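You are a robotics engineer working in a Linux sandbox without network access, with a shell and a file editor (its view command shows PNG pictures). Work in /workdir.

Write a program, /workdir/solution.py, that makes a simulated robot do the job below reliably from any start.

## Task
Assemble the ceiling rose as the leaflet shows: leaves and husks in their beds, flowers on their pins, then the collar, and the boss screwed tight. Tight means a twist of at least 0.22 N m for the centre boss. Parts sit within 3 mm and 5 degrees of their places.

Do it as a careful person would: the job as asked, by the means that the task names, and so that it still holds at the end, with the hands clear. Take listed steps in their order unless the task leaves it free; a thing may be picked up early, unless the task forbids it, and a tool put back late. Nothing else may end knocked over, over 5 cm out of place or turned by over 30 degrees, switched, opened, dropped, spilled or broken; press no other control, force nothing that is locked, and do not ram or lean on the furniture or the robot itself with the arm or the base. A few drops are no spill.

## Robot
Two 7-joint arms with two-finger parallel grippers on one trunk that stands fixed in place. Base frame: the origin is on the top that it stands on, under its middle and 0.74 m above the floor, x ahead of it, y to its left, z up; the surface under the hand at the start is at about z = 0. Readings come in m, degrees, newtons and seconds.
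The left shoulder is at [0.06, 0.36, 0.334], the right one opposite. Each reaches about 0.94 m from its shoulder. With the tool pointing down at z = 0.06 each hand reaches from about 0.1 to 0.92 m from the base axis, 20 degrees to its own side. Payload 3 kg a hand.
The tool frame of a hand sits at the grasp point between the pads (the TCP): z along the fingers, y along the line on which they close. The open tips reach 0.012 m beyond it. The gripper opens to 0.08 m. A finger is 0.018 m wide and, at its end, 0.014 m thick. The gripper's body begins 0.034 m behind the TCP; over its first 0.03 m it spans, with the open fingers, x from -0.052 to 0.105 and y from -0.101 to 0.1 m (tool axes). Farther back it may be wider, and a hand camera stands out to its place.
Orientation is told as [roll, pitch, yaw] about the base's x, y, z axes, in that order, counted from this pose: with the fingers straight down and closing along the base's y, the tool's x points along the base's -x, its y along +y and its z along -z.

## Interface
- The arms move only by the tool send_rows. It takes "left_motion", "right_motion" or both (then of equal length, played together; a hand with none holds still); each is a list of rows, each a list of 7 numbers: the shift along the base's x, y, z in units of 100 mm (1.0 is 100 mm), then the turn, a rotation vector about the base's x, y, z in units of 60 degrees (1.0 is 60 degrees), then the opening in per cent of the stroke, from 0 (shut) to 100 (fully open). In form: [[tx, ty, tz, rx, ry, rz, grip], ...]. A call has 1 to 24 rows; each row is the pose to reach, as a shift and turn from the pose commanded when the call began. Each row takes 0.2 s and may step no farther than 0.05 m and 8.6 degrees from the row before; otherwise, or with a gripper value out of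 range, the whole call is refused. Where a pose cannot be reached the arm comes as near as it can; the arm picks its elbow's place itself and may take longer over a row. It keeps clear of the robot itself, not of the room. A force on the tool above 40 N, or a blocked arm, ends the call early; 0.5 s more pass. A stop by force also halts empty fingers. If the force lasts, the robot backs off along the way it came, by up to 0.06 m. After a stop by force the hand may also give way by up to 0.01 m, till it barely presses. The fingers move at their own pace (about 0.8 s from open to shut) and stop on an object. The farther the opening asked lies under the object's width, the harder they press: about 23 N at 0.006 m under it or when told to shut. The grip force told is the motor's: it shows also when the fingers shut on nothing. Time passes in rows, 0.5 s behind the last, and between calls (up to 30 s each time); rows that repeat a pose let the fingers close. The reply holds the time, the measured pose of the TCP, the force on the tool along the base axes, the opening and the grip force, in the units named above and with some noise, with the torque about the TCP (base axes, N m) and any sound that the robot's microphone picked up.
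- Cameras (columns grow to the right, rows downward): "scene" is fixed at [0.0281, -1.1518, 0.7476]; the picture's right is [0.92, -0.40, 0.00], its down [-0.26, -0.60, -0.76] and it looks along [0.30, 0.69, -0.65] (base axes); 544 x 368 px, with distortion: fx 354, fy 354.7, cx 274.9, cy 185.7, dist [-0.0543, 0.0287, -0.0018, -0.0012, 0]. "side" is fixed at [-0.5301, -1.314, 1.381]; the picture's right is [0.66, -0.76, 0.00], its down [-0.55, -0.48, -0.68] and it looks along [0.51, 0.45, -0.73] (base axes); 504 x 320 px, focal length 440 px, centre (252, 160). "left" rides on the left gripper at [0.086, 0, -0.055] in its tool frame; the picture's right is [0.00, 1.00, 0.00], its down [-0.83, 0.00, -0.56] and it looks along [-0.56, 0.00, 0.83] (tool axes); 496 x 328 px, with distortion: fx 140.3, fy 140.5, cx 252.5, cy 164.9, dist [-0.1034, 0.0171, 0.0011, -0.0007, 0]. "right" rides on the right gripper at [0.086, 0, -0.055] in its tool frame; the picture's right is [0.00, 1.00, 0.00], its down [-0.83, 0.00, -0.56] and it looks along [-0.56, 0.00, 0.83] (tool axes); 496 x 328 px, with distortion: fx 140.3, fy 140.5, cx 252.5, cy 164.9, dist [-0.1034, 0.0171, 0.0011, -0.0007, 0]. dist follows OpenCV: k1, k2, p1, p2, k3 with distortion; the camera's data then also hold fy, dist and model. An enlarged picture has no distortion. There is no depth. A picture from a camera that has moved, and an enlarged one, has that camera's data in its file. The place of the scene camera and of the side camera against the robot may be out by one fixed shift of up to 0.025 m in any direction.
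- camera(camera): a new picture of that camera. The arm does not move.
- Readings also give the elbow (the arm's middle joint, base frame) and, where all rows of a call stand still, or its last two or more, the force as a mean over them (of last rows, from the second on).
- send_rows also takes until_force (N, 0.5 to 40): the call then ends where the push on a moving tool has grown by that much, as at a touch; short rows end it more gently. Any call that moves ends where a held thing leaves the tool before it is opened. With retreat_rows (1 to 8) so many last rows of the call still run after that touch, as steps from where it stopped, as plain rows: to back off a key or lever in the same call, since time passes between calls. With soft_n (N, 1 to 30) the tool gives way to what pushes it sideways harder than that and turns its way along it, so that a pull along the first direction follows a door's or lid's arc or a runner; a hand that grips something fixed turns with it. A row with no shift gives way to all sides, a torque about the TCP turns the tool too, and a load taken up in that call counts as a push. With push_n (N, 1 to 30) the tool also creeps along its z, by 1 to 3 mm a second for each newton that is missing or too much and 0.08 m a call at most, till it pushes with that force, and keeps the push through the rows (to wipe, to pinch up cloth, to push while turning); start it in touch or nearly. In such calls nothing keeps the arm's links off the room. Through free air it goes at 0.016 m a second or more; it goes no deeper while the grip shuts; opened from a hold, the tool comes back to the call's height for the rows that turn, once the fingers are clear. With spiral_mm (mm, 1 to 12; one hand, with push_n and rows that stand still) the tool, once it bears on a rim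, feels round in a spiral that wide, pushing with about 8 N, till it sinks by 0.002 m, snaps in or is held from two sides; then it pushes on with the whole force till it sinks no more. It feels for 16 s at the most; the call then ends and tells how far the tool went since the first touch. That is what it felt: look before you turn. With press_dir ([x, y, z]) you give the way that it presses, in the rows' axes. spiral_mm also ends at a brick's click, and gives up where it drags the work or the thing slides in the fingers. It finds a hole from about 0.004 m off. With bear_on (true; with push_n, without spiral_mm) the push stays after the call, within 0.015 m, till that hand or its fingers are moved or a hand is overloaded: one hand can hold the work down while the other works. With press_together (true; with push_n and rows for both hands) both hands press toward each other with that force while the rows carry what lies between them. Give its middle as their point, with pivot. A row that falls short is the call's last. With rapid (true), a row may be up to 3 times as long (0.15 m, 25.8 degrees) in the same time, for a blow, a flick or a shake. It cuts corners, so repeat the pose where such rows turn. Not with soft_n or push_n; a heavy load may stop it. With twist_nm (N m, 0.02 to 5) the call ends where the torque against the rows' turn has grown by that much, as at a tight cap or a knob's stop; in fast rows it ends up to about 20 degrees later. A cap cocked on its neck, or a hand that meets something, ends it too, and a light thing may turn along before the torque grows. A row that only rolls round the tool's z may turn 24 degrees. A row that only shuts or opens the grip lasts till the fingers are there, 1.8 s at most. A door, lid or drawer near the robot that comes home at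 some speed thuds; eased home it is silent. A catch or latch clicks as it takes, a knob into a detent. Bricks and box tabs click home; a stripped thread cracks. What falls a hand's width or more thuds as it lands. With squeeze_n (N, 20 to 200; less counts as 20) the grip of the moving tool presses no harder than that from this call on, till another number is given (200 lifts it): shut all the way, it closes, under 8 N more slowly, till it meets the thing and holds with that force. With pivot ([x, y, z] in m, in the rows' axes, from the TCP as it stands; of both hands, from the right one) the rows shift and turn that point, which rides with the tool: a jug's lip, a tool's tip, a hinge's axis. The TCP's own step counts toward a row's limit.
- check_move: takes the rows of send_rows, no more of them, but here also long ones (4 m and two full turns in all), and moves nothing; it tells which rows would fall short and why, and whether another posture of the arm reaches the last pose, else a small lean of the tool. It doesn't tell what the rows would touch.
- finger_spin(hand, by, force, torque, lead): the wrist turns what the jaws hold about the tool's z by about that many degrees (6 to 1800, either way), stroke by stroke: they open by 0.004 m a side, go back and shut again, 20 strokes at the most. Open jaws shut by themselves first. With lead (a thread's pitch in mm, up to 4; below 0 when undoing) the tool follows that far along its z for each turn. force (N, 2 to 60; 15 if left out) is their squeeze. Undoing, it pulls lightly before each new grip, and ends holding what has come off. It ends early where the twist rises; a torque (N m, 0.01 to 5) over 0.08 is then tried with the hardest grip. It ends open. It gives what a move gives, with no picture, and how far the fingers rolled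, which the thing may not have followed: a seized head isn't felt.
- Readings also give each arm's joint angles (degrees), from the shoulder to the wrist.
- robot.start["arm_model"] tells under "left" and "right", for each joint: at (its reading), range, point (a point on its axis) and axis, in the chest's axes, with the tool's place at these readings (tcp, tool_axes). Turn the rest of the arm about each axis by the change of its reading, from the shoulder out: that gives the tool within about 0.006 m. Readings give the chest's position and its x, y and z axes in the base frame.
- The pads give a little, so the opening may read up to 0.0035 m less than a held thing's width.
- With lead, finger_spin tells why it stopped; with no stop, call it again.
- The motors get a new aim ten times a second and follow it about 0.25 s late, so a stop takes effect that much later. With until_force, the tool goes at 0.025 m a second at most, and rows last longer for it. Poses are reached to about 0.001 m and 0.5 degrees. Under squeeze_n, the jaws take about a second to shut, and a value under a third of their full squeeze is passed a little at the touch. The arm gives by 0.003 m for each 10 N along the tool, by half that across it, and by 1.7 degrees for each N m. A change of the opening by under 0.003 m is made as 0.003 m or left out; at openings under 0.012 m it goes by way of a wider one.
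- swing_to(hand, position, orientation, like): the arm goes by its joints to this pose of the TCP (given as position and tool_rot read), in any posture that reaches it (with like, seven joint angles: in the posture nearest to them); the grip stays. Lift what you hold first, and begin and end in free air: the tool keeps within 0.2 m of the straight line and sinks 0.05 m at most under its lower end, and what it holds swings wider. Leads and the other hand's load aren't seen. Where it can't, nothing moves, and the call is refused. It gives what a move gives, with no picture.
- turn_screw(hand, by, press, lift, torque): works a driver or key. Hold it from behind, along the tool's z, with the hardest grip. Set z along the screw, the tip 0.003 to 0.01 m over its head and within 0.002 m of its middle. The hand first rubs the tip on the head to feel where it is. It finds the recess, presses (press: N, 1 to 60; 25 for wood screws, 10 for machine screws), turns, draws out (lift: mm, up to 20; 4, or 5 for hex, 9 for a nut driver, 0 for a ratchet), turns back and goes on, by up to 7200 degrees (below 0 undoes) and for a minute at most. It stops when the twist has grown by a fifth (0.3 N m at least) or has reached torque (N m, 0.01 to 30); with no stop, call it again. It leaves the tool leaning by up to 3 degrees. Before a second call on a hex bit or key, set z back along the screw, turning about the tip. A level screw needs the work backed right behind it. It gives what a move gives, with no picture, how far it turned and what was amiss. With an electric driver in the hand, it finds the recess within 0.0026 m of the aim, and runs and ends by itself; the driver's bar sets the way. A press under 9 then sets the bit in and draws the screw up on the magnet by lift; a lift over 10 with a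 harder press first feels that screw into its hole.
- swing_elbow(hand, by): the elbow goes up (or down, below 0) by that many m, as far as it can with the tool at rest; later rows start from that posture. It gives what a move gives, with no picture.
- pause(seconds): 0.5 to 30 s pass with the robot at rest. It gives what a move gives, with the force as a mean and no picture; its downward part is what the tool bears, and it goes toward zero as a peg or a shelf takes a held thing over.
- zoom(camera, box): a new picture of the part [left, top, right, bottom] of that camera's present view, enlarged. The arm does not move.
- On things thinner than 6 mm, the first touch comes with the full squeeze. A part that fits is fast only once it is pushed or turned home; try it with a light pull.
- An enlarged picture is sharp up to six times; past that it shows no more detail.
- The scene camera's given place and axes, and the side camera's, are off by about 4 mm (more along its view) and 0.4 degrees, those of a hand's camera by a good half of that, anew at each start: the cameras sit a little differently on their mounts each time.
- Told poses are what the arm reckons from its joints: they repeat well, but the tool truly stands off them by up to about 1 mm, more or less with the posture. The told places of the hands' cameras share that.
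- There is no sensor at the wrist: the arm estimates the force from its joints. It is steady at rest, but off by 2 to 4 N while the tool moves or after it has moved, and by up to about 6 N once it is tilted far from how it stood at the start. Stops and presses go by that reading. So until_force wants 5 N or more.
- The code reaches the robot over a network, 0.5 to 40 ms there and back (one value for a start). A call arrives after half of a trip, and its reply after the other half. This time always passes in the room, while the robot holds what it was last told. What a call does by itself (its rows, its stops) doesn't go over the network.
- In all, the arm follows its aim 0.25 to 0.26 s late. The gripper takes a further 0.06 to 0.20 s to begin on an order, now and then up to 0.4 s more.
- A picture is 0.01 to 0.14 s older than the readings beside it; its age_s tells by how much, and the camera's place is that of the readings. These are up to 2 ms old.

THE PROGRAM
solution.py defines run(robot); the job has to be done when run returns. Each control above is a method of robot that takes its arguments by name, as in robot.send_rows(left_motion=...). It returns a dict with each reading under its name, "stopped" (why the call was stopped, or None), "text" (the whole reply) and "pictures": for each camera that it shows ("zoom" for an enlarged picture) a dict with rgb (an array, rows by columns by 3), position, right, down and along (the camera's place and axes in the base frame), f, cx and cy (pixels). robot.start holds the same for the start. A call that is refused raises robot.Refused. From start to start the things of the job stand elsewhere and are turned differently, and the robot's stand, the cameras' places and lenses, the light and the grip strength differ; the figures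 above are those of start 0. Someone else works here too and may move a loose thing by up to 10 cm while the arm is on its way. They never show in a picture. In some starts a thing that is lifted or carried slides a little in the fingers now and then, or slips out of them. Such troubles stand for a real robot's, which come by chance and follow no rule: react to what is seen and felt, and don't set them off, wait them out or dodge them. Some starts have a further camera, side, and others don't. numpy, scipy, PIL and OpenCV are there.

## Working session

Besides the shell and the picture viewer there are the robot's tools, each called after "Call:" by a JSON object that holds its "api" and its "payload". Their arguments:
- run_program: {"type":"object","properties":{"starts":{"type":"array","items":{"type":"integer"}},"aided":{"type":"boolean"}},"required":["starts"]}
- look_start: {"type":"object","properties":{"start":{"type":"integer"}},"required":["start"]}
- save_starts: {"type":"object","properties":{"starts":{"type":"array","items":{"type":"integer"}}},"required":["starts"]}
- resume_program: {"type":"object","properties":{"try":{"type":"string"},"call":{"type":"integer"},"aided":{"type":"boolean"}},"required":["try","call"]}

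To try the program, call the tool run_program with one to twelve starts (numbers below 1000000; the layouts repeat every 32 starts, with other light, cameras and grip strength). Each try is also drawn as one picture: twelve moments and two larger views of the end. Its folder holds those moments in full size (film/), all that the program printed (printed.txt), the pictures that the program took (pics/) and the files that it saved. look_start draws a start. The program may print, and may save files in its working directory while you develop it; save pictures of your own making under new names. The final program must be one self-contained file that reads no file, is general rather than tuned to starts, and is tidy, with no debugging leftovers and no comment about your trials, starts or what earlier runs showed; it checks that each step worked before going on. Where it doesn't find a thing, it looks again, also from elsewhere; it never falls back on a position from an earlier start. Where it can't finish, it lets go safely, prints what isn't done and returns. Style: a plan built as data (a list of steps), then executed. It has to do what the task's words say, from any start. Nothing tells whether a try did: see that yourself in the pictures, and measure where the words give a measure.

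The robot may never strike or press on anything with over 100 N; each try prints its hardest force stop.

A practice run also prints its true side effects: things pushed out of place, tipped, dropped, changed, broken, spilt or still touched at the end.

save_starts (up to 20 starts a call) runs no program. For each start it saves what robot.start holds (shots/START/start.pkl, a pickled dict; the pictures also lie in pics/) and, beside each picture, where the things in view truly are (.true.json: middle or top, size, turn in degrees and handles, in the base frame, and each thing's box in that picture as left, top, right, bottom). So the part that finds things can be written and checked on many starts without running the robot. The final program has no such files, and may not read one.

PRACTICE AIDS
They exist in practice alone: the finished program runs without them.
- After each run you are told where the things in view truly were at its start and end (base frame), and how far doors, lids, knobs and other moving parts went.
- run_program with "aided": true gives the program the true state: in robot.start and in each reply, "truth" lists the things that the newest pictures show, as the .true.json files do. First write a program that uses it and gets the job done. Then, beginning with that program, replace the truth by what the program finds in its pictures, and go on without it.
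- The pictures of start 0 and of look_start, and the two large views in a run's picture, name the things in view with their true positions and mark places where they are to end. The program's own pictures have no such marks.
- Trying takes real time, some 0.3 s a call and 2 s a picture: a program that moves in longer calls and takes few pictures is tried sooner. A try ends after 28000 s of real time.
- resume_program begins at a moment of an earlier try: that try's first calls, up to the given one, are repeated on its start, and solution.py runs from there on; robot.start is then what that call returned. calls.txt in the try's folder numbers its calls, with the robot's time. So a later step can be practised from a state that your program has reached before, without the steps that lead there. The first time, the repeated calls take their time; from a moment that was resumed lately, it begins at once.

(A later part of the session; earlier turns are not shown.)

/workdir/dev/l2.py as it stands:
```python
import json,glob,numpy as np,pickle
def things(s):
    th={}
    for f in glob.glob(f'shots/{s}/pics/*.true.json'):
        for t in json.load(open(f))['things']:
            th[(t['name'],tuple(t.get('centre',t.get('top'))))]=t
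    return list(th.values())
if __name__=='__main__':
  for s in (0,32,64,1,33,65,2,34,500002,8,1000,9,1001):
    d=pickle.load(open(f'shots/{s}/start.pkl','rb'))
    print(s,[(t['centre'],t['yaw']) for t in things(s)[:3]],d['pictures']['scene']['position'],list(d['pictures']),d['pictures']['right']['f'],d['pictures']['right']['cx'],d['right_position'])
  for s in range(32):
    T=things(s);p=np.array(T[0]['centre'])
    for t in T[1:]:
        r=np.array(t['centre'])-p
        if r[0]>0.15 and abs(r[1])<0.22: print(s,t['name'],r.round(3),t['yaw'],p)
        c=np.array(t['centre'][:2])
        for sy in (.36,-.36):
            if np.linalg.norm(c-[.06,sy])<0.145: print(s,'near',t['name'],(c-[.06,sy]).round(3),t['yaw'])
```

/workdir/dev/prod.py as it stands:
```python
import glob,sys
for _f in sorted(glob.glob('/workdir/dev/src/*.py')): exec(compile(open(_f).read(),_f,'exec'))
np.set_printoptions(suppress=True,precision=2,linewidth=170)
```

```bash
cd /workdir/dev; cat src/60_arm.py src/70_plan.py
```

```text
# ------------------------------------------------------------------ the arms

PARKED = np.array([10, -55, 0, 125, 0, 110, -45])
TOUCH = 8  # newtons


def ball_gap(balls, others):
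    gaps = length(balls[..., :, None, :3] - others[..., None, :, :3]) - balls[..., 3:] - others[..., None, :, 3]
    return gaps.min(axis=(-1, -2))


class Arm:
    """One arm with its hand and its camera."""

    def __init__(self, robot, side, readings):
        self.robot, self.side, self.readings = robot, side, readings
        self.other = SIDES[1 - SIDES.index(side)]
        self.opening = FULL_OPENING
        self.mount = np.zeros(6)    # the camera's true pose, as a step from the told one
        self.load = None            # the part in the hand, with its pose in the tool's frame

    def read(self, name):
        return np.array(self.readings[f"{self.side}_{name}"], float)

    @property
    def pose(self):
        turn = Rotation.from_euler("xyz", self.read("tool_rot"), degrees=True)
        return frame(self.read("position"), turn.as_matrix() @ POINTING_DOWN)

    def call(self, control, **arguments):
        reply = getattr(self.robot, control)(**arguments)
        self.readings.update(reply)
        return reply

    def rows(self, way, stride=0.025):
        start = self.pose
        poses = [start]
        for pose in way:
            step = step_between(poses[-1], pose)
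            count = int(max(length(step[:3]) * MM / stride, length(step[3:]) / 8)) + 1
            poses += between(poses[-1], pose, np.arange(1, count + 1) / count)
        rows = [np.r_[(pose[:3, 3] - start[:3, 3]) * 10,
                      Rotation.from_matrix(pose[:3, :3] @ start[:3, :3].T).as_rotvec(degrees=True) / 60,
                      100 * self.opening / FULL_OPENING].tolist() for pose in poses[1:] + poses[-1:]]
        return {f"{self.side}_motion": rows}

    def can_glide(self, *way):
        return "short" not in self.robot.check_move(**self.rows(way))["text"]

    def glide(self, *way, stride=0.025, **options):
        """Move straight through some poses; tell whether nothing stopped the hand."""
        return self.call("send_rows", **self.rows(way, stride), **options)["stopped"] is None

    def set_fingers(self, opening):
        self.opening = min(opening, FULL_OPENING)
        self.glide()

    def swing(self, joints):
        pose = link_poses(self.side, joints)[6]
        angles = Rotation.from_matrix(pose[:3, :3] @ POINTING_DOWN).as_euler("xyz", degrees=True)
        try:
            reply = self.call("swing_to", hand=self.side, position=pose[:3, 3].tolist(),
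                              orientation=angles.tolist(), like=np.asarray(joints, float).tolist())
        except self.robot.Refused:
            return False
        if reply["stopped"]:
            raise Setback(f"the {self.side} arm was stopped on its way: {reply['stopped']}")
        return True

    def room(self, joints, solids, other_joints=PARKED):
        """The gaps that postures leave between the arm and the scene, and to the rest of the robot."""
        poses = link_poses(self.side, joints)
        links = arm_balls(poses, range(2, 7))
        outer = np.concatenate([links, carry_balls(poses[6], HAND_BALLS)], axis=-2)
        column = arm_balls(poses, range(2))[..., :9, :]
        other = link_poses(self.other, other_joints)
        other = np.concatenate([arm_balls(other), carry_balls(other[6], np.r_[HAND_BALLS[:16], [(0, 0, 0, 0.05)]])])
        return clearance(links + (0, 0, 0, 0.01), solids), np.min([
            clearance(outer, ROBOT_STAND), ball_gap(outer[..., 11:36, :], column) - 0.012,
            ball_gap(outer[..., :36, :], other) - 0.018], axis=0)

    def way_is_free(self, goal, solids, wary):
        """Whether the straight way of the joints to a posture keeps clear of everything.

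        Where an end of the way is tight, a wary way has to gain room from there on.
        """
        start = self.read("joint angles")
        span = abs(goal - start).max()
        path = np.linspace(start, goal, int(span / 2.5) + 3)
        hand = np.concatenate([HAND_BALLS, finger_balls(self.read("finger_gap"))])
        tools = link_poses(self.side, path)[6]
        gaps = [*self.room(path, solids, self.readings[f"{self.other}_joint angles"]),
                clearance(carry_balls(tools, hand), solids + ROBOT_STAND)]
        if self.load:
            gaps.append(clearance(carry_balls(tools, self.load.skin()), solids + ROBOT_STAND))
        gaps = np.min(gaps, axis=0)
        gain = np.linspace(0, span, len(path)) * 0.6 * MM * wary
        return np.all(gaps > np.minimum(np.minimum(gaps[0] + gain, gaps[-1] + gain[::-1]), AMPLE) - 4 * MM)

    def way_out(self, joints):
        """Postures that lead from a given one up into free air."""
        pose = link_poses(self.side, joints)[6]
        outward = (pose[:3, 3] - SHOULDER[self.side]) * (1, 1, 0)
        stops = [joints]
        for height in (0.04, 0.1, 0.2):
            shift = unit(outward) * np.clip(0.42 - length(outward), -height, height) + (0, 0, height)
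            higher, reached = follow(self.side, stops[-1:], frame(shift) @ pose)
            if reached[0] and joint_room(higher[0]) > 1:
                stops.append(higher[0])
        bearing = np.clip(heading(outward) * JOINT_SIGN[self.side][0], -70, 50)
        return stops + [np.array([bearing, -25, 0, 128, 0, 77, joints[6]])]

    def travel(self, goal, solids):
        """Go to a posture, as directly as is safe."""
        stops = self.way_out(goal) + self.way_out(self.read("joint angles"))[:0:-1]
        while stops:
            for wary, index in product((True, False), range(len(stops))):
                if self.way_is_free(stops[index], solids, wary) and self.swing(stops[index]):
                    stops = stops[:index]
                    break
            else:
                raise Setback(f"the {self.side} arm finds no free way")

    def picture(self, points):
        """An enlarged picture that just holds some points, as far as the camera sees them."""
        lens = self.robot.start["pictures"][self.side]
        seen = carry(inverse(self.pose @ CAMERA), points)
        flat = np.clip(seen[:, :2] / np.maximum(seen[:, 2:], 0.01), (-1.6, -1.2), (1.6, 0.75))
        k1, k2 = lens.get("dist", (0, 0))[:2]
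        square = (flat ** 2).sum(axis=1, keepdims=True)
        pixels = flat * (1 + k1 * square + k2 * square ** 2) * lens["f"] + (lens["cx"], lens["cy"])
        whole = np.array(lens["rgb"].shape[1::-1], float)
        size = whole * np.clip((np.ptp(pixels, axis=0) / whole).max(), 1 / 6, 0.9)
        corner = np.clip((pixels.min(axis=0) + pixels.max(axis=0) - size) / 2, 0, whole - size)
        reply = self.robot.zoom(camera=self.side, box=np.r_[corner, corner + size].tolist())
        view = View(reply["pictures"]["zoom"], self.mount)
        finger = FINGER + (0, self.read("finger_gap") / 2, 0)
        view.hidden = view.cover(carry(self.pose, points) for points in (finger, finger * (1, -1, 1), PALM))
        return view


# ------------------------------------------------------- choosing how to grasp

PITCHES = (0, 10, -10, 20, -20, 30, -30, 42, 52, 60)    # leans of the hand that raise its camera
HOVER = 0.105


@dataclass
class Grasp:
    pose: np.ndarray    # of the tool, in the part's frame
    width: float
    cost: float


@dataclass
class Reach:
    """How an arm comes down to a pose of its tool."""
    way: list             # poses, from the hover down
    opening: float
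    joints: np.ndarray    # at the hover
    cost: float


@dataclass
class Move:
    arm: Arm
    part: Part
    grasp: Grasp
    goal: np.ndarray
    pick: Reach
    cost: float


@dataclass
class Shove:
    arm: Arm
    part: Part
    start: Reach
    end: np.ndarray
    cost: float


def hand_pose(turn, pitch, tips, setback=0):
    """The tool's pose with its pads over the origin and their lowest corners at some height (mm)."""
    axes = rot(2, turn) @ rot(1, pitch) @ POINTING_DOWN
    pad = rot(2, turn) @ (setback, 0, tips + 9 * abs(axes[2]).sum())
    return frame((pad - 2.5 * axes[:, 2]) * MM, axes)


def grasps(kind):
    found = [Grasp(frame((x * MM, 0, 0)) @ hand_pose(turn, pitch, tips, setback * np.sign(pitch)),
                   width * MM, cost + abs(pitch) / 12)
             for (x, turn, setback, width, tips, cost), pitch in product(kind.grips, PITCHES)]
    return sorted(found, key=lambda grasp: grasp.cost)


def way_down(pose, kind):
    hover = frame(pose[:3, 2] * (-0.06, -0.06, 0)) @ raised(pose, HOVER)
    return [hover, raised(pose, kind.entry * MM), pose]


def alike(pose, kind):
    """All poses in which a part looks the same as in the given one."""
    return [spun(pose, turn * 360 / kind.repeats) for turn in range(kind.repeats)]


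class Planner:
    """Finds ways to handle one part in the scene as it stands."""

    def __init__(self, scene, part, mishaps):
        self.kind, self.solids, self.mishaps = part.kind, scene.solids(without=part), mishaps
        self.plate, self.known = scene.plate, {}

    def finger_room(self, pose, width):
        """The best opening around a part (none for no width), and the gap that the hand then leaves."""
        way = way_down(pose, self.kind)
        poses = np.array(between(*way[:2], (0, 0.5)) + between(*way[1:], (0, 0.5, 1)))
        openings = np.minimum(width + np.array([20, 12, 6]) * MM, FULL_OPENING) * (width > 0)
        fingers = np.array([carry_balls(poses, finger_balls(opening)) for opening in openings])
        gaps = np.minimum(clearance(fingers, self.solids), clearance(fingers, ROBOT_STAND) + 4 * MM).min(axis=1)
        best = np.argmax(np.minimum(gaps, 3 * MM) + 0.03 * openings)
        return openings[best], min(4 * gaps[best], clearance(carry_balls(poses, HAND_BALLS), self.solids).min())

    def reach(self, arm, pose, width):
        key = (arm.side, width, *np.round(pose[:3].ravel() + 1e-5, 3))
            self.known[key] = self.work_out(arm, pose, width)

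    def work_out(self, arm, pose, width):
        joints = postures(arm.side, pose)
        if not len(joints):
            return None
        opening, gap = self.finger_room(pose, width)
        if gap < 2 * MM:
            return None
        joints = joints[np.argsort(strain(joints))[:36:3]]
        way = way_down(pose, self.kind)
        path, reached = [], True
        for stop in way[::-1]:
            joints, arrived = follow(arm.side, joints, stop)
            reached &= arrived & (joint_room(joints) > 1)
            path.append(joints)
        gaps, own_gaps = np.min(arm.room(np.array(path), self.solids), axis=1)
        gaps = np.minimum(gaps, gap)
        costs = (strain(np.array(path)).max(axis=0) + 10 * MM / np.maximum(gaps, MM)
                 + np.maximum(18 - own_gaps / MM, 0) / 2)
        costs[~reached | (gaps < MM) | (own_gaps < 0)] = np.inf
        for side, other in self.mishaps:
            costs += (side == arm.side) * 12 / (1 + (length(step_between(pose, other)) / 15) ** 2)
        best = costs.argmin()
        return Reach(way, opening, joints[best], costs[best]) if np.isfinite(costs[best]) else None

    def move(self, arms, part, goals):
        """The best way for one arm to take a part and set it down in one of some poses."""
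        best = None
        for grasp, arm in product(grasps(self.kind), arms):
            if best and best.cost < grasp.cost + 5:
                break
            pick = self.reach(arm, part.pose @ grasp.pose, grasp.width)
            for goal in goals if pick else ():
                put = self.reach(arm, goal @ grasp.pose, grasp.width)
                if put:
                    cost = grasp.cost + pick.cost + put.cost + abs(put.joints - pick.joints).max() / 200
                    if not best or cost < best.cost:
                        best = Move(arm, part, grasp, goal, pick, cost)
        return best

    def can_take(self, arms, pose):
        """Whether a hand can take the part with ease in some pose."""
        reaches = (self.reach(arm, pose @ grasp.pose, grasp.width)
                   for grasp, arm in product(grasps(self.kind)[:100], arms))
        return any(reach and reach.cost < 9 for reach in reaches)

    def shove(self, arms, part):
        """The best way to push a part, with shut fingers, to where a hand can take it."""
        found = []
        for bearing in range(0, 360, 30):
            for distance in (0.02, 0.04, 0.06, 0.09):
                moved = Part(self.kind, frame(rot(2, bearing)[:, 0] * distance) @ part.pose)
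                if clearance(moved.skin() + (0, 0, 8 * MM, 0), self.solids + ROBOT_STAND) < 0:
                    break
                if self.can_take(arms, moved.pose):
                    found += self.shoves_along(arms, part, bearing, distance)
                    break
        return min(found, key=lambda shove: shove.cost, default=None)

    def shoves_along(self, arms, part, bearing, distance):
        along, own = rot(2, bearing)[:, 0], [Solid(points) for points in part.bulk()]
        for turn, pitch in product(range(0, 360, 30), PITCHES):
            pose = frame(part.pose[:3, 3]) @ hand_pose(bearing + turn, pitch, min(self.kind.grips[-1][4], 6 + pitch / 15))
            poses = np.array([frame(-along * back * MM) @ pose for back in range(0, 100, 2)])
            free = clearance(carry_balls(poses, np.concatenate([HAND_BALLS, finger_balls(0)])), own) > 3 * MM
            pose = poses[free.argmax()]
            end = frame(along * (distance + 4 * MM)) @ pose
            for arm in arms:
                start = self.reach(arm, pose, 0)
                finish = start and self.reach(arm, end, 0)
                if finish:
                    cost = start.cost + finish.cost + abs(pitch) / 12 + 4 * (turn % 90 > 0) + 50 * distance
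                    yield Shove(arm, part, start, end, cost)

    def best_reach(self, arm, poses, width):
        reaches = [self.reach(arm, pose, width) for pose in poses]
        return min(filter(None, reaches), key=lambda reach: reach.cost, default=None)

    def free_spots(self):
        """Poses on the table with room all round, the handiest first."""
        spots = block(range(200, 601, 40), range(-560, 481, 40), (0,)) + (0, self.plate[1, 3], 0)
        radius = length(self.kind.surface[..., :2]).max() + 0.025
        balls = np.c_[spots + (0, 0, 0.02), np.full(len(spots), radius)]
        gaps = clearance(balls[:, None], self.solids[1:] + ROBOT_STAND)
        costs = length(spots - (0.4, 0.4 * self.plate[1, 3], 0)) - 5 * gaps
        return [[frame(spots[index], rot(2, turn)) for turn in range(0, 360, 30)]
                for index in np.argsort(costs) if gaps[index] > 0][:12:3]

    def relay(self, arms, part, goals):
        """A move to a spot on the table from which the part can be brought to one of the goals."""
        for poses in self.free_spots():
            while poses:
                move = self.move(arms, part, poses)
                if not move:
                    break
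                if self.move(arms, Part(self.kind, move.goal), goals):
                    return move
                poses = [pose for pose in poses if pose is not move.goal]
        return None

    def way_aside(self, arms, arm, width, goals):
        """How an arm sets its load down on the table, if possible within reach of the goals."""
        fallback = None
        for poses in self.free_spots():
            reaches = [self.reach(arm, pose @ inverse(arm.load.pose), width) for pose in poses]
            for reach in sorted(filter(None, reaches), key=lambda reach: reach.cost):
                if self.move(arms, Part(self.kind, reach.way[-1] @ arm.load.pose), goals):
                    return reach
                fallback = fallback or reach
        return fallback


# Where a camera looks at the plate from: bearing, distance, height, and the hand's turn from the bearing.
CAMERA_STATIONS = [(270, 0.1, 0.22, 180), (315, 0.17, 0.26, 270), (0, 0.08, 0.42, 180), (45, 0.17, 0.26, 90),
                   (90, 0.1, 0.22, 180), (90, 0.17, 0.26, 270), (270, 0.17, 0.26, 90), (180, 0.1, 0.22, 180),
                   (45, 0.11, 0.25, 180), (135, 0.12, 0.36, 180), (315, 0.11, 0.25, 180), (90, 0.2, 0.3, 90)]


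def viewpoint(arm, eye, target, turns, solids):
    """The posture that puts an arm's camera at eye with a free sight of target, or None."""
    aim = Rotation.align_vectors([unit(np.subtract(target, eye))], [(0, 0, -1)])[0].as_matrix()
    found = []
    for turn in turns:
        axes = aim @ rot(2, turn) @ rot(1, 20) @ POINTING_DOWN
        pose = frame(eye - axes @ CAMERA[:3, 3], axes)
        hand = carry_balls(pose, np.concatenate([HAND_BALLS, finger_balls(FULL_OPENING)]))
        if clearance(hand, solids + ROBOT_STAND) >= AMPLE:
            found += list(postures(arm.side, pose))
    found = np.array(sorted(found, key=strain)[:60:3]).reshape(-1, 7)
    found = found[np.min(arm.room(found, solids), axis=0) > 0.02] if len(found) else found
    return found[0] if len(found) and strain(found[0]) < 7 else None
```

```bash
cd /workdir/dev; cat src/80_job.py src/90_run.py rec.py mkres.py ed.py exp5.py exp6.py
```

```text
# ------------------------------------------------------------------- the work

def nearest(poses, pose):
    """The one of some poses that is turned most like the given one."""
    return min(poses, key=lambda other: length(step_between(pose, other)[3:]))


class Job:
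    """The steps of the job. Each checks its own result and raises Setback if that is wrong."""

    def __init__(self, robot):
        readings = dict(robot.start)
        self.arms = [Arm(robot, side, readings) for side in SIDES]
        self.scene = Scene()
        self.mishaps = []    # arms and tool poses that have gone wrong
        self.surveys = 0

    # Moving and looking

    def go(self, arm, joints):
        solids = self.scene.solids()
        for other in self.arms:
            if other is not arm and abs(other.read("joint angles") - PARKED).max() > 10:
                other.travel(PARKED, solids)
        arm.travel(joints, solids)

    def look(self, arm, points):
        view = arm.picture(points)
        if self.scene.plate is not None:
            disc = view.cover([carry(self.scene.plate, drum(PLATE_RADIUS - 3, FLOOR))])
            view.gold = disc > view.cover(self.scene.on_plate()[len(PLATE_HUB):])
        return view

    def look_from(self, eye, target, points, turns=(0, 180), arms=None):
        """A view of some points from the given eye, or None if no camera gets there."""
        solids = self.scene.solids()
        for arm in arms or sorted(self.arms, key=lambda arm: length(SHOULDER[arm.side] - eye)):
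            joints = viewpoint(arm, np.array(eye), target, turns, solids)
            if joints is not None:
                try:
                    self.go(arm, joints)
                except Setback:
                    continue
                arm.set_fingers(arm.opening if arm.load else FULL_OPENING)
                return self.look(arm, points)
        return None

    def note_parts(self, view):
        """Bring the list of loose parts up to date with a view. Gives those that it shows."""
        scene = self.scene
        view.hidden |= view.cover([carry(scene.plate, PLATE_DISC), carry(scene.leaflet, BACKDROP[0])])
        shown = []
        for part in find_parts(view):
            if not scene.in_work_area(part.pose):
                continue
            same = [known for known in scene.loose if apart(known.pose, part.pose) < 15 * MM]
            if same and same[0].kind is part.kind:
                same[0].pose, part = part.pose, same[0]
            scene.loose = [known for known in scene.loose if known not in same] + [part]
            shown.append(part)
        return shown

    def note_plate(self, arm, place):
        """Measure the plate anew around one of its places."""
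        scene = self.scene
        view = self.look(arm, carry(scene.plate @ place.offset, ring(85, 0)))
        held = [carry(arm.pose, points) for points in arm.load.bulk()] if arm.load else []
        view.hidden |= view.cover(scene.on_plate() + held)
        plate = find_plate(view, scene.plate, 3, 1)
        if plate is None:
            self.locate_plate()
            raise Setback("the plate is not where it was")
        scene.plate = plate

    def feel_load(self, arm):
        if arm.read("finger_gap") < 6 * MM:
            kind, arm.load = arm.load.kind, None
            raise Setback(f"a {kind.name} has slipped out of the fingers")

    def note_load(self, arm):
        """Measure how the part lies in the hand. Tells whether that worked."""
        self.feel_load(arm)
        view = self.look(arm, carry(arm.pose @ arm.load.pose, np.concatenate(arm.load.kind.bulk) * 1.2))
        pose = find_in_hand(view, arm.pose, arm.load, arm.read("finger_gap"))
        if pose is not None:
            arm.load.pose = pose
        return pose is not None

    # Taking stock

    def lift_hands(self):
        for arm in self.arms:
            if not arm.glide(raised(arm.pose, max(0.4 - arm.pose[2, 3], 0))):
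                raise Setback(f"the {arm.side} hand does not rise")

    def locate_plate(self):
        for y in (-0.15, 0.25, -0.5):
            view = self.look_from((0.33, y, 0.5), (0.33, y, 0), block((100, 560), (-520, 520), (0,)) + (0, y, 0))
            middle = spot_plate(view) if view else None
            if middle is None:
                continue
            view = self.look_from(middle + (0, -np.copysign(0.15, middle[1]), 0.36), middle,
                                  ring(170, FLOOR) + middle, turns=range(0, 360, 90))
            plate = find_plate(view, frame(middle), 12, 30) if view else None
            if plate is not None:
                self.scene.plate = plate
                return
        raise Setback("the backplate is not to be seen")

    def locate_leaflet(self):
        middle = self.scene.plate[:3, 3]
        for y in (0, 0.1, -0.1):
            view = self.look_from(middle + (0.1, y, 0.48), middle + (0.2, 0, 0),
                                  block((100, 350), (-300, 300), (0, 100)) + middle)
            self.scene.leaflet = find_leaflet(view, self.scene.plate) if view else None
            if self.scene.leaflet is not None:
                return
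        raise Setback("the leaflet is not to be seen")

    def check_camera(self, side):
        """Find how a hand's camera sits on its mount, from views of the plate from several sides."""
        arm, plate = self.arms[SIDES.index(side)], self.scene.plate
        views = []
        for bearing, distance, height, turn in CAMERA_STATIONS:
            eye = plate[:3, 3] + rot(2, bearing) @ (distance, 0, height)
            target = plate[:3, 3] if turn == 180 else eye * (1, 1, 0)
            view = self.look_from(eye, target, carry(plate, ring(145, FLOOR)), [bearing + turn], [arm])
            if view:
                view.hidden |= view.cover(self.scene.on_plate())
                views.append(view)
            if len(views) == 6:
                break
        arm.mount, self.scene.plate = true_mount(views, plate)

    def survey(self):
        """Look over the table on both sides of the plate, each time from other places."""
        middle = self.scene.plate[:3, 3] + rot(2, 130 * self.surveys) @ (0.06 * bool(self.surveys), 0, 0)
        self.surveys += 1
        for row, y in enumerate((-0.45, -0.15, 0.15, 0.45)):
            for eye, x in ((-0.05, -0.15), (0.1, 0.18))[::(-1) ** row]:
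                self.look_over(middle + (x, y, 0), middle + (eye, y, 0.5))

    def look_over(self, spot, eye):
        view = self.look_from(eye, spot, block((-240, 240), (-250, 250), (0,)) + spot)
        if view:
            self.note_parts(view)

    # Handling the parts

    def choose(self, place):
        """The next move toward filling a place: straight there, or to a better spot on the table."""
        scene, goal = self.scene, self.scene.plate @ place.offset
        parts = sorted((part for part in scene.loose if part.kind is place.kind),
                       key=lambda part: apart(part.pose, goal))
        planners = [(part, Planner(scene, part, self.mishaps)) for part in parts]
        for relay, (part, planner) in product((False, True), planners):
            move = (planner.relay if relay else planner.move)(self.arms, part, alike(goal, place.kind))
            if move:
                return move
        self.survey()
        raise Setback(f"no {place.kind.name} was to be had")

    def lower(self, arm, pose, kind):
        """Come down to a pose from its hover, ever slower. Tells whether nothing was in the way."""
        hover, entry, _ = way_down(pose, kind)
        if not arm.can_glide(hover, entry, pose):
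            self.mishaps.append((arm.side, pose))
            raise Setback(f"the {arm.side} arm does not reach down there")
        return (arm.glide(hover, *between(hover, entry, [0.6]), stride=0.012)
                and arm.glide(entry, stride=0.005, until_force=TOUCH)
                and arm.glide(pose, stride=0.0025, until_force=TOUCH))

    def rise(self, arm, kind):
        arm.glide(*way_down(arm.pose, kind)[1::-1], stride=0.012)

    def pick(self, move):
        arm, part, grasp, kind = move.arm, move.part, move.grasp, move.part.kind
        self.go(arm, move.pick.joints)
        arm.set_fingers(FULL_OPENING)
        spot = part.pose[:3, 3]
        if part not in self.note_parts(self.look(arm, ring(100, 0) + spot)):
            self.scene.forget(part)
            self.look_over(spot, (np.clip(spot[0], 0.28, 0.45), spot[1], 0.5))
            raise Setback(f"a {kind.name} is not where it was")
        pose = nearest([pose @ grasp.pose for pose in alike(part.pose, kind)], arm.pose)
        opening, gap = Planner(self.scene, part, self.mishaps).finger_room(pose, grasp.width)
        if gap < MM or length(step_between(arm.pose, pose)[3:]) > 10:
            raise Setback(f"a {kind.name} has to be taken another way")
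        arm.set_fingers(opening)
        if self.lower(arm, pose, kind):
            arm.set_fingers(0)
            if abs(arm.read("finger_gap") - grasp.width) < 6 * MM:
                arm.load = Part(kind, inverse(arm.pose) @ pose @ inverse(grasp.pose))
                self.scene.forget(part)
                self.rise(arm, kind)
                return arm
        arm.set_fingers(opening)
        self.rise(arm, kind)
        self.mishaps.append((arm.side, pose))
        raise Setback(f"the fingers did not get hold of a {kind.name}")

    def let_go(self, arm, reach):
        kind, arm.load = arm.load.kind, None
        arm.set_fingers(min(reach.opening, arm.read("finger_gap") + 9 * MM))
        self.rise(arm, kind)

    def seat(self, arm, place):
        """Bring the load to its place. Tells whether that worked; if not, the hand still holds it."""
        load, kind = arm.load, place.kind
        for _ in range(3):
            self.feel_load(arm)
            goals = alike(self.scene.plate @ place.offset, kind)
            reach = Planner(self.scene, load, self.mishaps).best_reach(
                arm, [goal @ inverse(load.pose) for goal in goals], arm.read("finger_gap") + MM)
            if not reach:
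                return False
            self.go(arm, reach.joints)
            arm.glide(reach.way[0])
            self.note_plate(arm, place)
            if not self.note_load(arm):
                return False
            goal = nearest(alike(self.scene.plate @ place.offset, kind), arm.pose @ load.pose)
            self.lower(arm, raised(goal, -0.3 * MM) @ inverse(load.pose), kind)
            self.note_load(arm)
            if kind is BOSS:
                return True
            if step_between(goal, arm.pose @ load.pose)[2] < 2:
                self.let_go(arm, reach)
                self.scene.filled.append(place)
                self.look(arm, carry(goal, ring(60, 0)))
                return True
            self.rise(arm, kind)
        return False

    def set_aside(self, arm, place):
        """Put the load on a free spot of the table, to take hold of it anew."""
        load, goals = arm.load, alike(self.scene.plate @ place.offset, place.kind)
        reach = Planner(self.scene, load, self.mishaps).way_aside(self.arms, arm, arm.read("finger_gap") + MM, goals)
        if not reach:
            raise Setback(f"there is no room to put a {load.kind.name} down")
        goal = reach.way[-1] @ load.pose
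        self.go(arm, reach.joints)
        arm.glide(reach.way[0])
        self.note_load(arm)
        self.lower(arm, goal @ inverse(load.pose), load.kind)
        self.let_go(arm, reach)
        self.scene.loose.append(Part(load.kind, goal))

    def fit_part(self, place):
        for _ in range(4):
            arm = next((arm for arm in self.arms if arm.load), None) or self.pick(self.choose(place))
            if self.seat(arm, place):
                return
            self.set_aside(arm, place)
        raise Setback(f"the {place.kind.name} does not go into its place")


# ------------------------------------------------------------------- the plan

@dataclass
class Step:
    title: str
    action: object
    details: tuple = ()
    tries: int = 3


def make_plan():
    def place(kind, bearing, radius, height, turn):
        return Place(kind, frame(rot(2, bearing) @ (radius, 0, height) * MM, rot(2, turn)))

    places = ([place(LEAF, sector, 82, FLOOR, sector) for sector in SECTORS]
              + [place(HUSK, sector + 30, 79, FLOOR, sector + 30) for sector in SECTORS]
              + [place(FLOWER, sector + 30, PIN_RADIUS, FLOOR, 0) for sector in SECTORS])
    return [Step("lift the hands", Job.lift_hands),
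            Step("find the backplate", Job.locate_plate),
            Step("find the leaflet", Job.locate_leaflet),
            *[Step(f"check the {side} camera", Job.check_camera, (side,)) for side in SIDES],
            Step("find the parts", Job.survey),
            *[Step(f"fit {place.kind.name} {count % 6 + 1}", Job.fit_part, (place,), tries=4)
              for count, place in enumerate(places)],
            Step("fit the collar", Job.fit_part, (place(COLLAR, 0, 0, HUB_TOP, 0),), tries=4),
            Step("fit the boss", Job.fit_part, (place(BOSS, 0, 0, STUD_TOP - 8, 0),), tries=4)]


def carry_out(job, step):
    for _ in range(step.tries):
        try:
            step.action(job, *step.details)
            return True
        except Setback as setback:
            print(f"{step.title}: {setback}")
    return False


def run(robot):
    job, plan = Job(robot), make_plan()
    while plan and carry_out(job, plan[0]):
        plan.pop(0)
    if plan:
        print("Not done: " + "; ".join(step.title for step in plan))
    return job


# ---- development recorder
import pickle,sys,time,copy,traceback
LOG=[];TR=[];_S={}
np.set_printoptions(suppress=True,precision=1,linewidth=200)
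def tr(*a): TR.append(f"{_S['job'].arms[0].readings['time_s']:.0f}s #{_S.get('n',0)} "+' '.join(str(x) for x in a))
def _wrap(cls,name,after=None,before=None):
    f=getattr(cls,name)
    def g(self,*a,**k):
        b=before(self,*a,**k) if before else None
        r=f(self,*a,**k)
        if after: after(self,r,b,*a,**k)
        return r
    setattr(cls,name,g)
def _state():
    sc=_S['job'].scene
    return dict(mounts={a.side:a.mount for a in _S['job'].arms},plate=sc.plate,leaflet=sc.leaflet,loose=[(p.kind.name,p.pose) for p in sc.loose],filled=[(p.kind.name,p.offset) for p in sc.filled])
class _Rob:
    def __init__(s,r): s._r=r;s.start=r.start;s.Refused=r.Refused
    def __getattr__(s,n):
        def f(**k):
            _S['n']=_S.get('n',0)+1
            try: r=getattr(s._r,n)(**k)
            except s.Refused as e: tr('REFUSED',n,str(e)[:150],np.array(k.get('like',[])));raise
            if n=='zoom': _S['pic']=r['pictures']['zoom'];_S['truth']=r.get('truth')
            x=[l for l in r['text'].split('\n') if not l.startswith(('left_','right_','left joints','right joints','chest','time','every row','stops so far','stopped in'))]
            if n!='zoom' and (x or r.get('stopped')): tr(n,str(r.get('stopped'))[:95],x)
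            return r
        return f
def _pic(arm,v,b,*a,**k):
    fr=sys._getframe(2);fr=fr.f_back if fr.f_code.co_name=='look' else fr;tag=fr.f_code.co_name+'<'+fr.f_back.f_code.co_name
    LOG.append(dict(tag=tag,side=arm.side,pic=_S['pic'],mount=arm.mount,hidden=np.packbits(v.hidden),tool=arm.pose,gap=float(arm.read('finger_gap')),load=arm.load and (arm.load.kind.name,arm.load.pose),points=a[0],truth=_S['truth'],n=_S['n'],q={s:arm.readings[s+'_joint angles'] for s in SIDES},**_state()))
_wrap(Arm,'picture',_pic)
_wrap(Job,'__init__',lambda s,*a:_S.update(job=s))
_wrap(Job,'check_camera',lambda s,r,b,side:tr('mount',side,s.arms[SIDES.index(side)].mount.round(2).tolist(),s.scene.plate[:2,3]/MM,round(heading(s.scene.plate[:,0]),2)))
_wrap(Job,'survey',lambda s,*a:tr('survey',[sum(p.kind is k for p in s.scene.loose) for k in KINDS]))
_wrap(Job,'choose',lambda s,m,*a:tr('==',m.part.kind.name,m.arm.side,m.part.pose[:2,3]/MM,'->',m.goal[:3,3]/MM,'pitch',round(np.degrees(np.arcsin(m.grasp.pose[2,0]))),'cost',round(m.cost,1)))
_wrap(Job,'note_load',lambda s,r,b,arm,*a,**k:tr(f' load p{len(LOG)-1}',r,step_between(np.eye(4),arm.load.pose@inverse(b)),'gap',arm.read('finger_gap')/MM),lambda s,arm,*a,**k:arm.load.pose)
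_wrap(Job,'note_plate',lambda s,r,b,*a:tr(f' plate p{len(LOG)-1}',step_between(b,s.scene.plate)[[0,1,2,5]]),lambda s,*a:s.scene.plate)
_wrap(Job,'lower',lambda s,r,b,arm,pose,*a:tr(' lower',r,(arm.pose[:3,3]-pose[:3,3])/MM,'F',arm.read('force')-b),lambda s,arm,*a:arm.read('force'))
_wrap(Arm,'set_fingers',lambda s,r,b,o:o==0 and tr(' shut',s.read('finger_gap')/MM,s.read('gripper_force')))
_run=run;_print=print
def print(*a): tr('PRINT',*a);_print(*a)
def run(robot):
    try:
        _run(_Rob(robot))
        if 'extra' in globals(): extra(_S['job'])
    finally:
        tr('cpu',round(time.process_time()));pickle.dump(LOG,open('log.pkl','wb'));open('trace.txt','w').write('\n'.join(TR)+'\n')
# mkres.py RUN LOGINDEX : writes res.py, which restores the job's state of that picture
from dv import *
import base64
L=load(sys.argv[1]);i=int(sys.argv[2]);e=L[i]
st={k:e[k] for k in ('plate','leaflet','loose','filled','load','side')}
st['mounts']={x['side']:x['mount'] for x in L}
if 'mounts' in e: st['mounts']=e['mounts']
open('res.py','w').write(f'''
import base64
_ST=pickle.loads(base64.b64decode({base64.b64encode(pickle.dumps(st))!r}))
def restore(robot):
    robot.start['pictures']={{c:robot._r.camera(camera=c)['pictures'][c] for c in SIDES}}
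    job=Job(robot);K={{k.name:k for k in KINDS}};s=_ST
    job.scene=Scene(s['plate'],s['leaflet'],[Part(K[k],p) for k,p in s['loose']],[Place(K[k],p) for k,p in s['filled']])
    for a in job.arms:
        a.mount=s['mounts'][a.side];a.opening=float(a.read('finger_gap'))
        if s['load'] and a.side==s['side']: a.load=Part(K[s['load'][0]],s['load'][1]);a.opening=0
    return job
''')
print('call',e['n'],e['tag'])
def sub(f,*pairs):
    p='/workdir/dev/'+(f if f.endswith('.py') else 'src/'+f+'.py');s=open(p).read()
    for a,b in zip(pairs[::2],pairs[1::2]):
        if isinstance(a,tuple):
            i=s.index(a[0]);j=s.index(a[1],i+1) if a[1] else len(s);s=s[:i]+b+s[j:]
        else:
            assert s.count(a)==1,(s.count(a),a);s=s.replace(a,b)
    open(p,'w').write(s)
def extra(job):
    for arm in job.arms:
        if arm.load and arm.load.kind is BOSS:
            tr('boss z',(arm.pose@arm.load.pose)[2,3]/MM,arm.readings['text'][-900:].replace('\n',' ') if 0 else '')
            for k in range(3):
                arm.glide(spun(arm.pose,40),push_n=5);tr('turn',arm.pose[:3,3]/MM,arm.read('force'),arm.read('torque').tolist(),arm.read('joint angles'))
            arm.picture(carry(job.scene.plate,drum(45,120)))
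            for k in range(6):
                r=arm.call('finger_spin',hand=arm.side,by=1800 if k else 360,force=20,torque=0.3,lead=1.5);tr('spin',arm.pose[:3,3]/MM,arm.read('force'),arm.read('torque').tolist(),arm.read('finger_gap'),[(a,b) for a,b in r.items() if not a.startswith(('left','right','chest','text','pict','truth'))])
                arm.picture(carry(job.scene.plate,drum(60,100)))
                if 'twist' in r['text'] or 'torque' in str(r['stopped']): break
def _run(robot):
    job=restore(robot);arm=job.arms[0]
    job.scene.loose=[p for p in job.scene.loose if not(p.kind is HUSK and (p.pose[1,3]>0 or p.pose[0,3]<0.1))]
    P=arm.pose
    for o in (58,44,40,36,30,0):
        arm.set_fingers(o*MM);tr('close',o,arm.read('finger_gap')/MM,arm.read('gripper_force'),arm.read('force'));arm.picture(ring(70,0)+P[:3,3]*(1,1,0))
    arm.set_fingers(.058);job.rise(arm,LEAF)
    plan=make_plan()
    for st in plan[9:11]+plan[12:]:
        carry_out(job,st)
```

```bash
cd /workdir/dev; cat dv.py plantest.py vt.py; ls ../runs ../shots | head -80
```

```text
from prod import *
import pickle
from lg import mont
def load(run): return pickle.load(open(f'/workdir/runs/{run}/log.pkl','rb'))
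def mkview(e,mount=np.zeros(6)):
    T=e[2];return View(dict(position=T[:3,3],right=T[:3,0],down=T[:3,1],along=T[:3,2],f=e[3],cx=e[4][0],cy=e[4][1],rgb=e[5]),mount)
def grey(a,lo,hi): return np.repeat(np.clip((a-lo)/(hi-lo)*255,0,255).astype(np.uint8)[...,None],3,2)
def dots(im,px,col=(0,255,0)):
    for u,v in np.round(px).astype(int):
        if 0<=u<im.shape[1] and 0<=v<im.shape[0]: im[v,u]=col
    return im
KIND={k.name:k for k in KINDS}
def rv(e):
    v=View(e['pic'],e['mount']);v.hidden=np.unpackbits(e['hidden'])[:v.shape[0]*v.shape[1]].reshape(v.shape);v.rgb=(255*(e['pic']['rgb']/255.)**.75).astype(np.uint8);return v
def scene_of(e): return Scene(e['plate'],e['leaflet'],[Part(KIND[k],p) for k,p in e['loose']],[Place(KIND[k],p) for k,p in e['filled']])
def overlay(v,model,pose,reach=.8,col=(0,255,0)):
    dots(v.rgb,in_sight(v,model,pose)[1],(255,0,0));dots(v.rgb,trace(v,model,pose,reach)[1],col);return v.rgb
def rvg(e):
    v=rv(e);sc=scene_of(e)
    if sc.plate is not None: v.gold=v.cover([carry(sc.plate,drum(PLATE_RADIUS-3,FLOOR))])>v.cover(sc.on_plate()[2:])
    return v
import os,time;os.chdir('/workdir')
from prod import *
from l2 import things
KN={'long plaster leaf':LEAF,'small plaster husk':HUSK,'plaster flower':FLOWER}
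def places(): return [s.details[0] for s in make_plan() if s.action is Job.fit_part]
def scene(s):
    T=things(s);sc=Scene();P=lambda t:frame((*t['centre'][:2],0),rot(2,t['yaw']))
    sc.plate=P([t for t in T if 'backplate' in t['name']][0]);sc.loose=[Part(KN[t['name']],P(t)) for t in T if t['name'] in KN]
    sc.leaflet=frame(sc.plate[:3,3]+(.245 if s in (6,18,29) else .178,0,0));return sc
pitch=lambda p:f'{np.degrees(np.arcsin(p[2,0])):.0f}'
def simulate(sc,arms):
    out=[]
    for pl in places():
        goals=alike(sc.plate@pl.offset,pl.kind)
        for _ in range(4):
            ps=sorted([p for p in sc.loose if p.kind is pl.kind],key=lambda p:apart(p.pose,goals[0]))
            if not ps: break
            p=ps[0];PL=Planner(sc,p,[]);m=PL.move(arms,p,goals);at=f'{p.kind.name[0]}{(p.pose[:2,3]/MM).astype(int)}'
            if m and m.cost<16:
                sc.loose.remove(p);out+=[f"{p.kind.name[0]}{m.arm.side[0]}{pitch(m.grasp.pose)}:{m.cost:.0f}"]*(int(m.cost)>12);break
            r=PL.relay(arms,p,goals)
            if m and (not r or _>1 or PL.move(arms,Part(p.kind,r.goal),goals).cost>m.cost-3): sc.loose.remove(p);out+=[f"{at}{m.arm.side[0]}{pitch(m.grasp.pose)}:{m.cost:.0f}!"];break
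            if r: p.pose=r.goal;out+=[f"R{at}{r.arm.side[0]}{pitch(r.grasp.pose)}:{r.pick.cost:.0f}" if r.pick.cost>8 else 'R'];continue
            if not any(PL.reach(a,goals[0]@g.pose,g.width) for a in arms for g in grasps(p.kind)): out+=['NOPUT'+p.kind.name+str((goals[0][:2,3]/MM).astype(int))];sc.loose.remove(p);break
            h=PL.shove(arms,p)
            if not h: out+=['NOPICK'+at];sc.loose.remove(p);break
            d=(h.end-h.start.way[-1])[:3,3];p.pose=frame(d-unit(d)*4*MM)@p.pose;out+=[f"S{at}{h.arm.side[0]}{pitch(h.end)}:{h.start.cost:.0f}"]
        sc.filled.append(pl)
    return ' '.join(out)
if __name__=='__main__':
  arms=[Arm(None,s,{}) for s in SIDES]
  for s in map(int,sys.argv[1:]):
    t=time.time();print(s,simulate(scene(s),arms),f'{time.time()-t:.0f}s',flush=True)
# tracking test on pick and seat views, against the truth
from dv import *
import prod
KN={'long plaster leaf':LEAF,'small plaster husk':HUSK,'plaster flower':FLOWER}
def cases(runs,kind,tags=('pick','seat'),maxpx=.7):
    out=[]
    for run in runs:
        for i,e in enumerate(load(run)):
            if not any(t in e['tag'] for t in tags) or e['load'] or not e['truth']: continue
            v=None
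            for t in e['truth']:
                if KN.get(t['name']) is not kind or t['tilt']: continue
                v=v or rvg(e);T=frame((*t['centre'][:2],t['foot_top_z'][0] and .0215),rot(2,t['yaw']))
                px=v.project(carry(T,kind.bulk[0]))
                if (sample(v.hidden,px,1)==0).all() and v.pixel_size(T[:3,3])<maxpx: out.append((f'{run[:3]}:{i}',v,T))
    return out
../runs:
003_start0
005_start26
006_start29
007_start29
008_start0
008_start8
009_start27
010_start27
011_start27
012_start27
013_start29

../shots:
0
1
10
1000
1001
11
12
13
14
15
16
17
18
19
2
20
21
22
23
24
25
26
27
28
29
3
30
31
32
33
34
4
5
500002
6
64
65
7
8
9
```

View /workdir/start0/pics/000_scene.png

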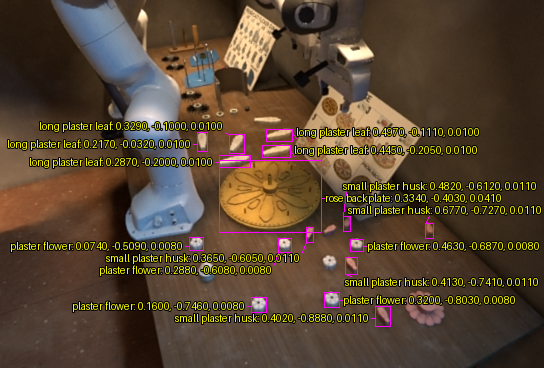

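```bash
cd /workdir/runs/012_start27; tail -32 trace.txt | cut -c1-330; cat ../../dev/prod.py ../../dev/lg.py ../../dev/l2.py | head -60
```

```text
1014s #591 == flower left [ 286.4 -364.5] -> [ 416.8 -121.8   21. ] pitch 0 cost 4.8
1014s #592 REFUSED swing_to it found no way there; nothing moved [  45.5   29.2   31.2   99.5  -17.7   56.2 -196. ]
1016s #594 REFUSED swing_to it found no way there; nothing moved [  45.5   29.2   31.2   99.5  -17.7   56.2 -196. ]
1016s #595 REFUSED swing_to it found no way there; nothing moved [  45.5   29.2   31.2   99.5  -17.7   56.2 -196. ]
1016s #595 PRINT fit flower 6: the left arm finds no free way
1016s #595 == collar right [ 420.2 -417. ] -> [354.7 -14.8  41. ] pitch 0 cost 3.7
1035s #604  lower True [-0.2  0.1 -0.3] F [-0.4  2.7 -1.1]
1036s #605  shut 38.3 31.4
1044s #609  plate p121 [ 0.5  0.5 -0.   0.1]
1044s #610  load p122 True [-1.5  0.3  1.5  0.3  1.3  6.7] gap 36.7
1047s #614 send_rows stopped in row 22 (right hand): the force on the tool changed by as much as was asked; the comm []
1052s #614  lower False [0.1 0.1 0.9] F [-1.6  2.1  1.2]
1052s #615  load p123 True [ 0.9  0.4 -0.   0.2  0.6  0. ] gap 36.7
1056s #618 == boss right [ 326.1 -434.1] -> [355.3 -14.5  74.5] pitch 10 cost 5.2
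1069s #626  lower True [ 0.2  0.2 -0.2] F [2.5 1.5 1.8]
1070s #627  shut 36.2 32.1
1078s #631  plate p126 [ 0.2 -0.5 -0.  -0. ]
1078s #632  load p127 True [ 0.5  0.6  1.2  0.1 -1.8  0.5] gap 36.2
1082s #636 send_rows stopped in row 11 (right hand): the force on the tool changed by as much as was asked; the comm []
1085s #636  lower False [-0.6 -0.1  2.4] F [0.6 0.3 0.9]
1085s #637  load p128 True [-0.6  0.  -0.2  0.  -0.9 -0.6] gap 36.2
1085s #637 boss z 76.65736393543857 
1087s #638 turn [355.7 -14.1  99.8] [-2.9 -4.2  6.1] [0.7, 0.1, 0.0] [ 40.7  14.1   8.7 138.3  -5.3  38.9  32.8]
1089s #639 turn [355.6 -14.3  99.5] [-2.4 -3.8  5.5] [0.53, 0.15, 0.09] [ 45.7  14.2   3.9 137.9  -3.3  39.6  71.2]
1091s #640 turn [355.3 -14.1  99. ] [-4.1 -0.5  4.7] [0.07, 0.22, 0.07] [ 50.4  14.5  -0.7 137.3  -0.5  40.5 109.3]
1091s #642 finger_spin None ['fingers rolled: 360.0', 'strokes: 4']
1130s #642 spin [355.7 -15.3  96.8] [-0.3 -0.7  0. ] [0.14, -0.01, -0.01] 0.055 [('stopped', None), ('time_s', 1129.8), ('fingers rolled', 360.0), ('strokes', 4)]
1130s #644 finger_spin None ['fingers rolled: 1070.0', 'strokes: 7']
1199s #644 spin [355.5 -15.1  91.4] [-1.6 -1.  -0.7] [0.09, -0.19, 0.0] 0.055 [('stopped', None), ('time_s', 1199.0), ('fingers rolled', 1070.0), ('strokes', 7)]
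1199s #646 finger_spin the twist at the wrist rose to the torque asked for ['fingers rolled: 620.0', 'strokes: 6', 'stopped: the twist at the wrist rose to the torque asked for']
1259s #646 spin [355.4 -14.5  89.1] [-1.2 -1.6 -0.3] [0.25, -0.05, 0.08] 0.055 [('stopped', 'the twist at the wrist rose to the torque asked for'), ('time_s', 1259.2), ('fingers rolled', 620.0), ('strokes', 6)]
1259s #647 cpu 56
import glob,sys
for _f in sorted(glob.glob('/workdir/dev/src/*.py')): exec(compile(open(_f).read(),_f,'exec'))
np.set_printoptions(suppress=True,precision=2,linewidth=170)
import sys;sys.path.insert(0,'/workdir/dev')
from kin import *
def load(run): return pickle.load(open(f'/workdir/runs/{run}/log.pkl','rb'))
def mont(ims,cols,out,labels=None,scale=1):
    ims=[cv2.resize(np.ascontiguousarray(i[:,:,::-1]),None,fx=scale,fy=scale,interpolation=cv2.INTER_CUBIC if scale>1 else cv2.INTER_AREA) for i in ims]
    if labels:
        for i,l in zip(ims,labels): cv2.putText(i,str(l),(3,14),0,0.45,(0,255,0),1)
    H=max(i.shape[0] for i in ims);W=max(i.shape[1] for i in ims)
    ims=[np.pad(i,((0,H-i.shape[0]),(0,W-i.shape[1]),(0,0))) for i in ims]
    while len(ims)%cols: ims.append(np.zeros_like(ims[0]))
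    cv2.imwrite('/workdir/view/'+out+'.png',np.vstack([np.hstack(ims[i:i+cols]) for i in range(0,len(ims),cols)]))
def ray(pic,u,v):
    return np.array(pic['along'])+(u-pic['cx'])/pic['f']*np.array(pic['right'])+(v-pic['cy'])/pic['f']*np.array(pic['down'])
def back(pic,u,v,z):
    r=ray(pic,u,v);return pic['position']+r*(z-pic['position'][2])/r[2]
def tri(obs):
    A=np.zeros((3,3));b=np.zeros(3)
    for pic,u,v in obs:
        r=ray(pic,u,v);r=r/np.linalg.norm(r);M=np.eye(3)-np.outer(r,r);A+=M;b+=M@pic['position']
    return np.linalg.solve(A,b)
def mounted(pic,m):
    A=np.stack([pic['right'],pic['down'],pic['along']],1);B=A@Rot.from_rotvec(m[3:]*1e-3).as_matrix()
    return dict(pic,position=pic['position']+A@m[:3]*1e-3,right=B[:,0],down=B[:,1],along=B[:,2])
import json,glob,numpy as np,pickle
def things(s):
    th={}
    for f in glob.glob(f'shots/{s}/pics/*.true.json'):
        for t in json.load(open(f))['things']:
            th[(t['name'],tuple(t.get('centre',t.get('top'))))]=t
    return list(th.values())
if __name__=='__main__':
  for s in (0,32,64,1,33,65,2,34,500002,8,1000,9,1001):
    d=pickle.load(open(f'shots/{s}/start.pkl','rb'))
    print(s,[(t['centre'],t['yaw']) for t in things(s)[:3]],d['pictures']['scene']['position'],list(d['pictures']),d['pictures']['right']['f'],d['pictures']['right']['cx'],d['right_position'])
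  for s in range(32):
    T=things(s);p=np.array(T[0]['centre'])
    for t in T[1:]:
        r=np.array(t['centre'])-p
        if r[0]>0.15 and abs(r[1])<0.22: print(s,t['name'],r.round(3),t['yaw'],p)
        c=np.array(t['centre'][:2])
        for sy in (.36,-.36):
            if np.linalg.norm(c-[.06,sy])<0.145: print(s,'near',t['name'],(c-[.06,sy]).round(3),t['yaw'])
```

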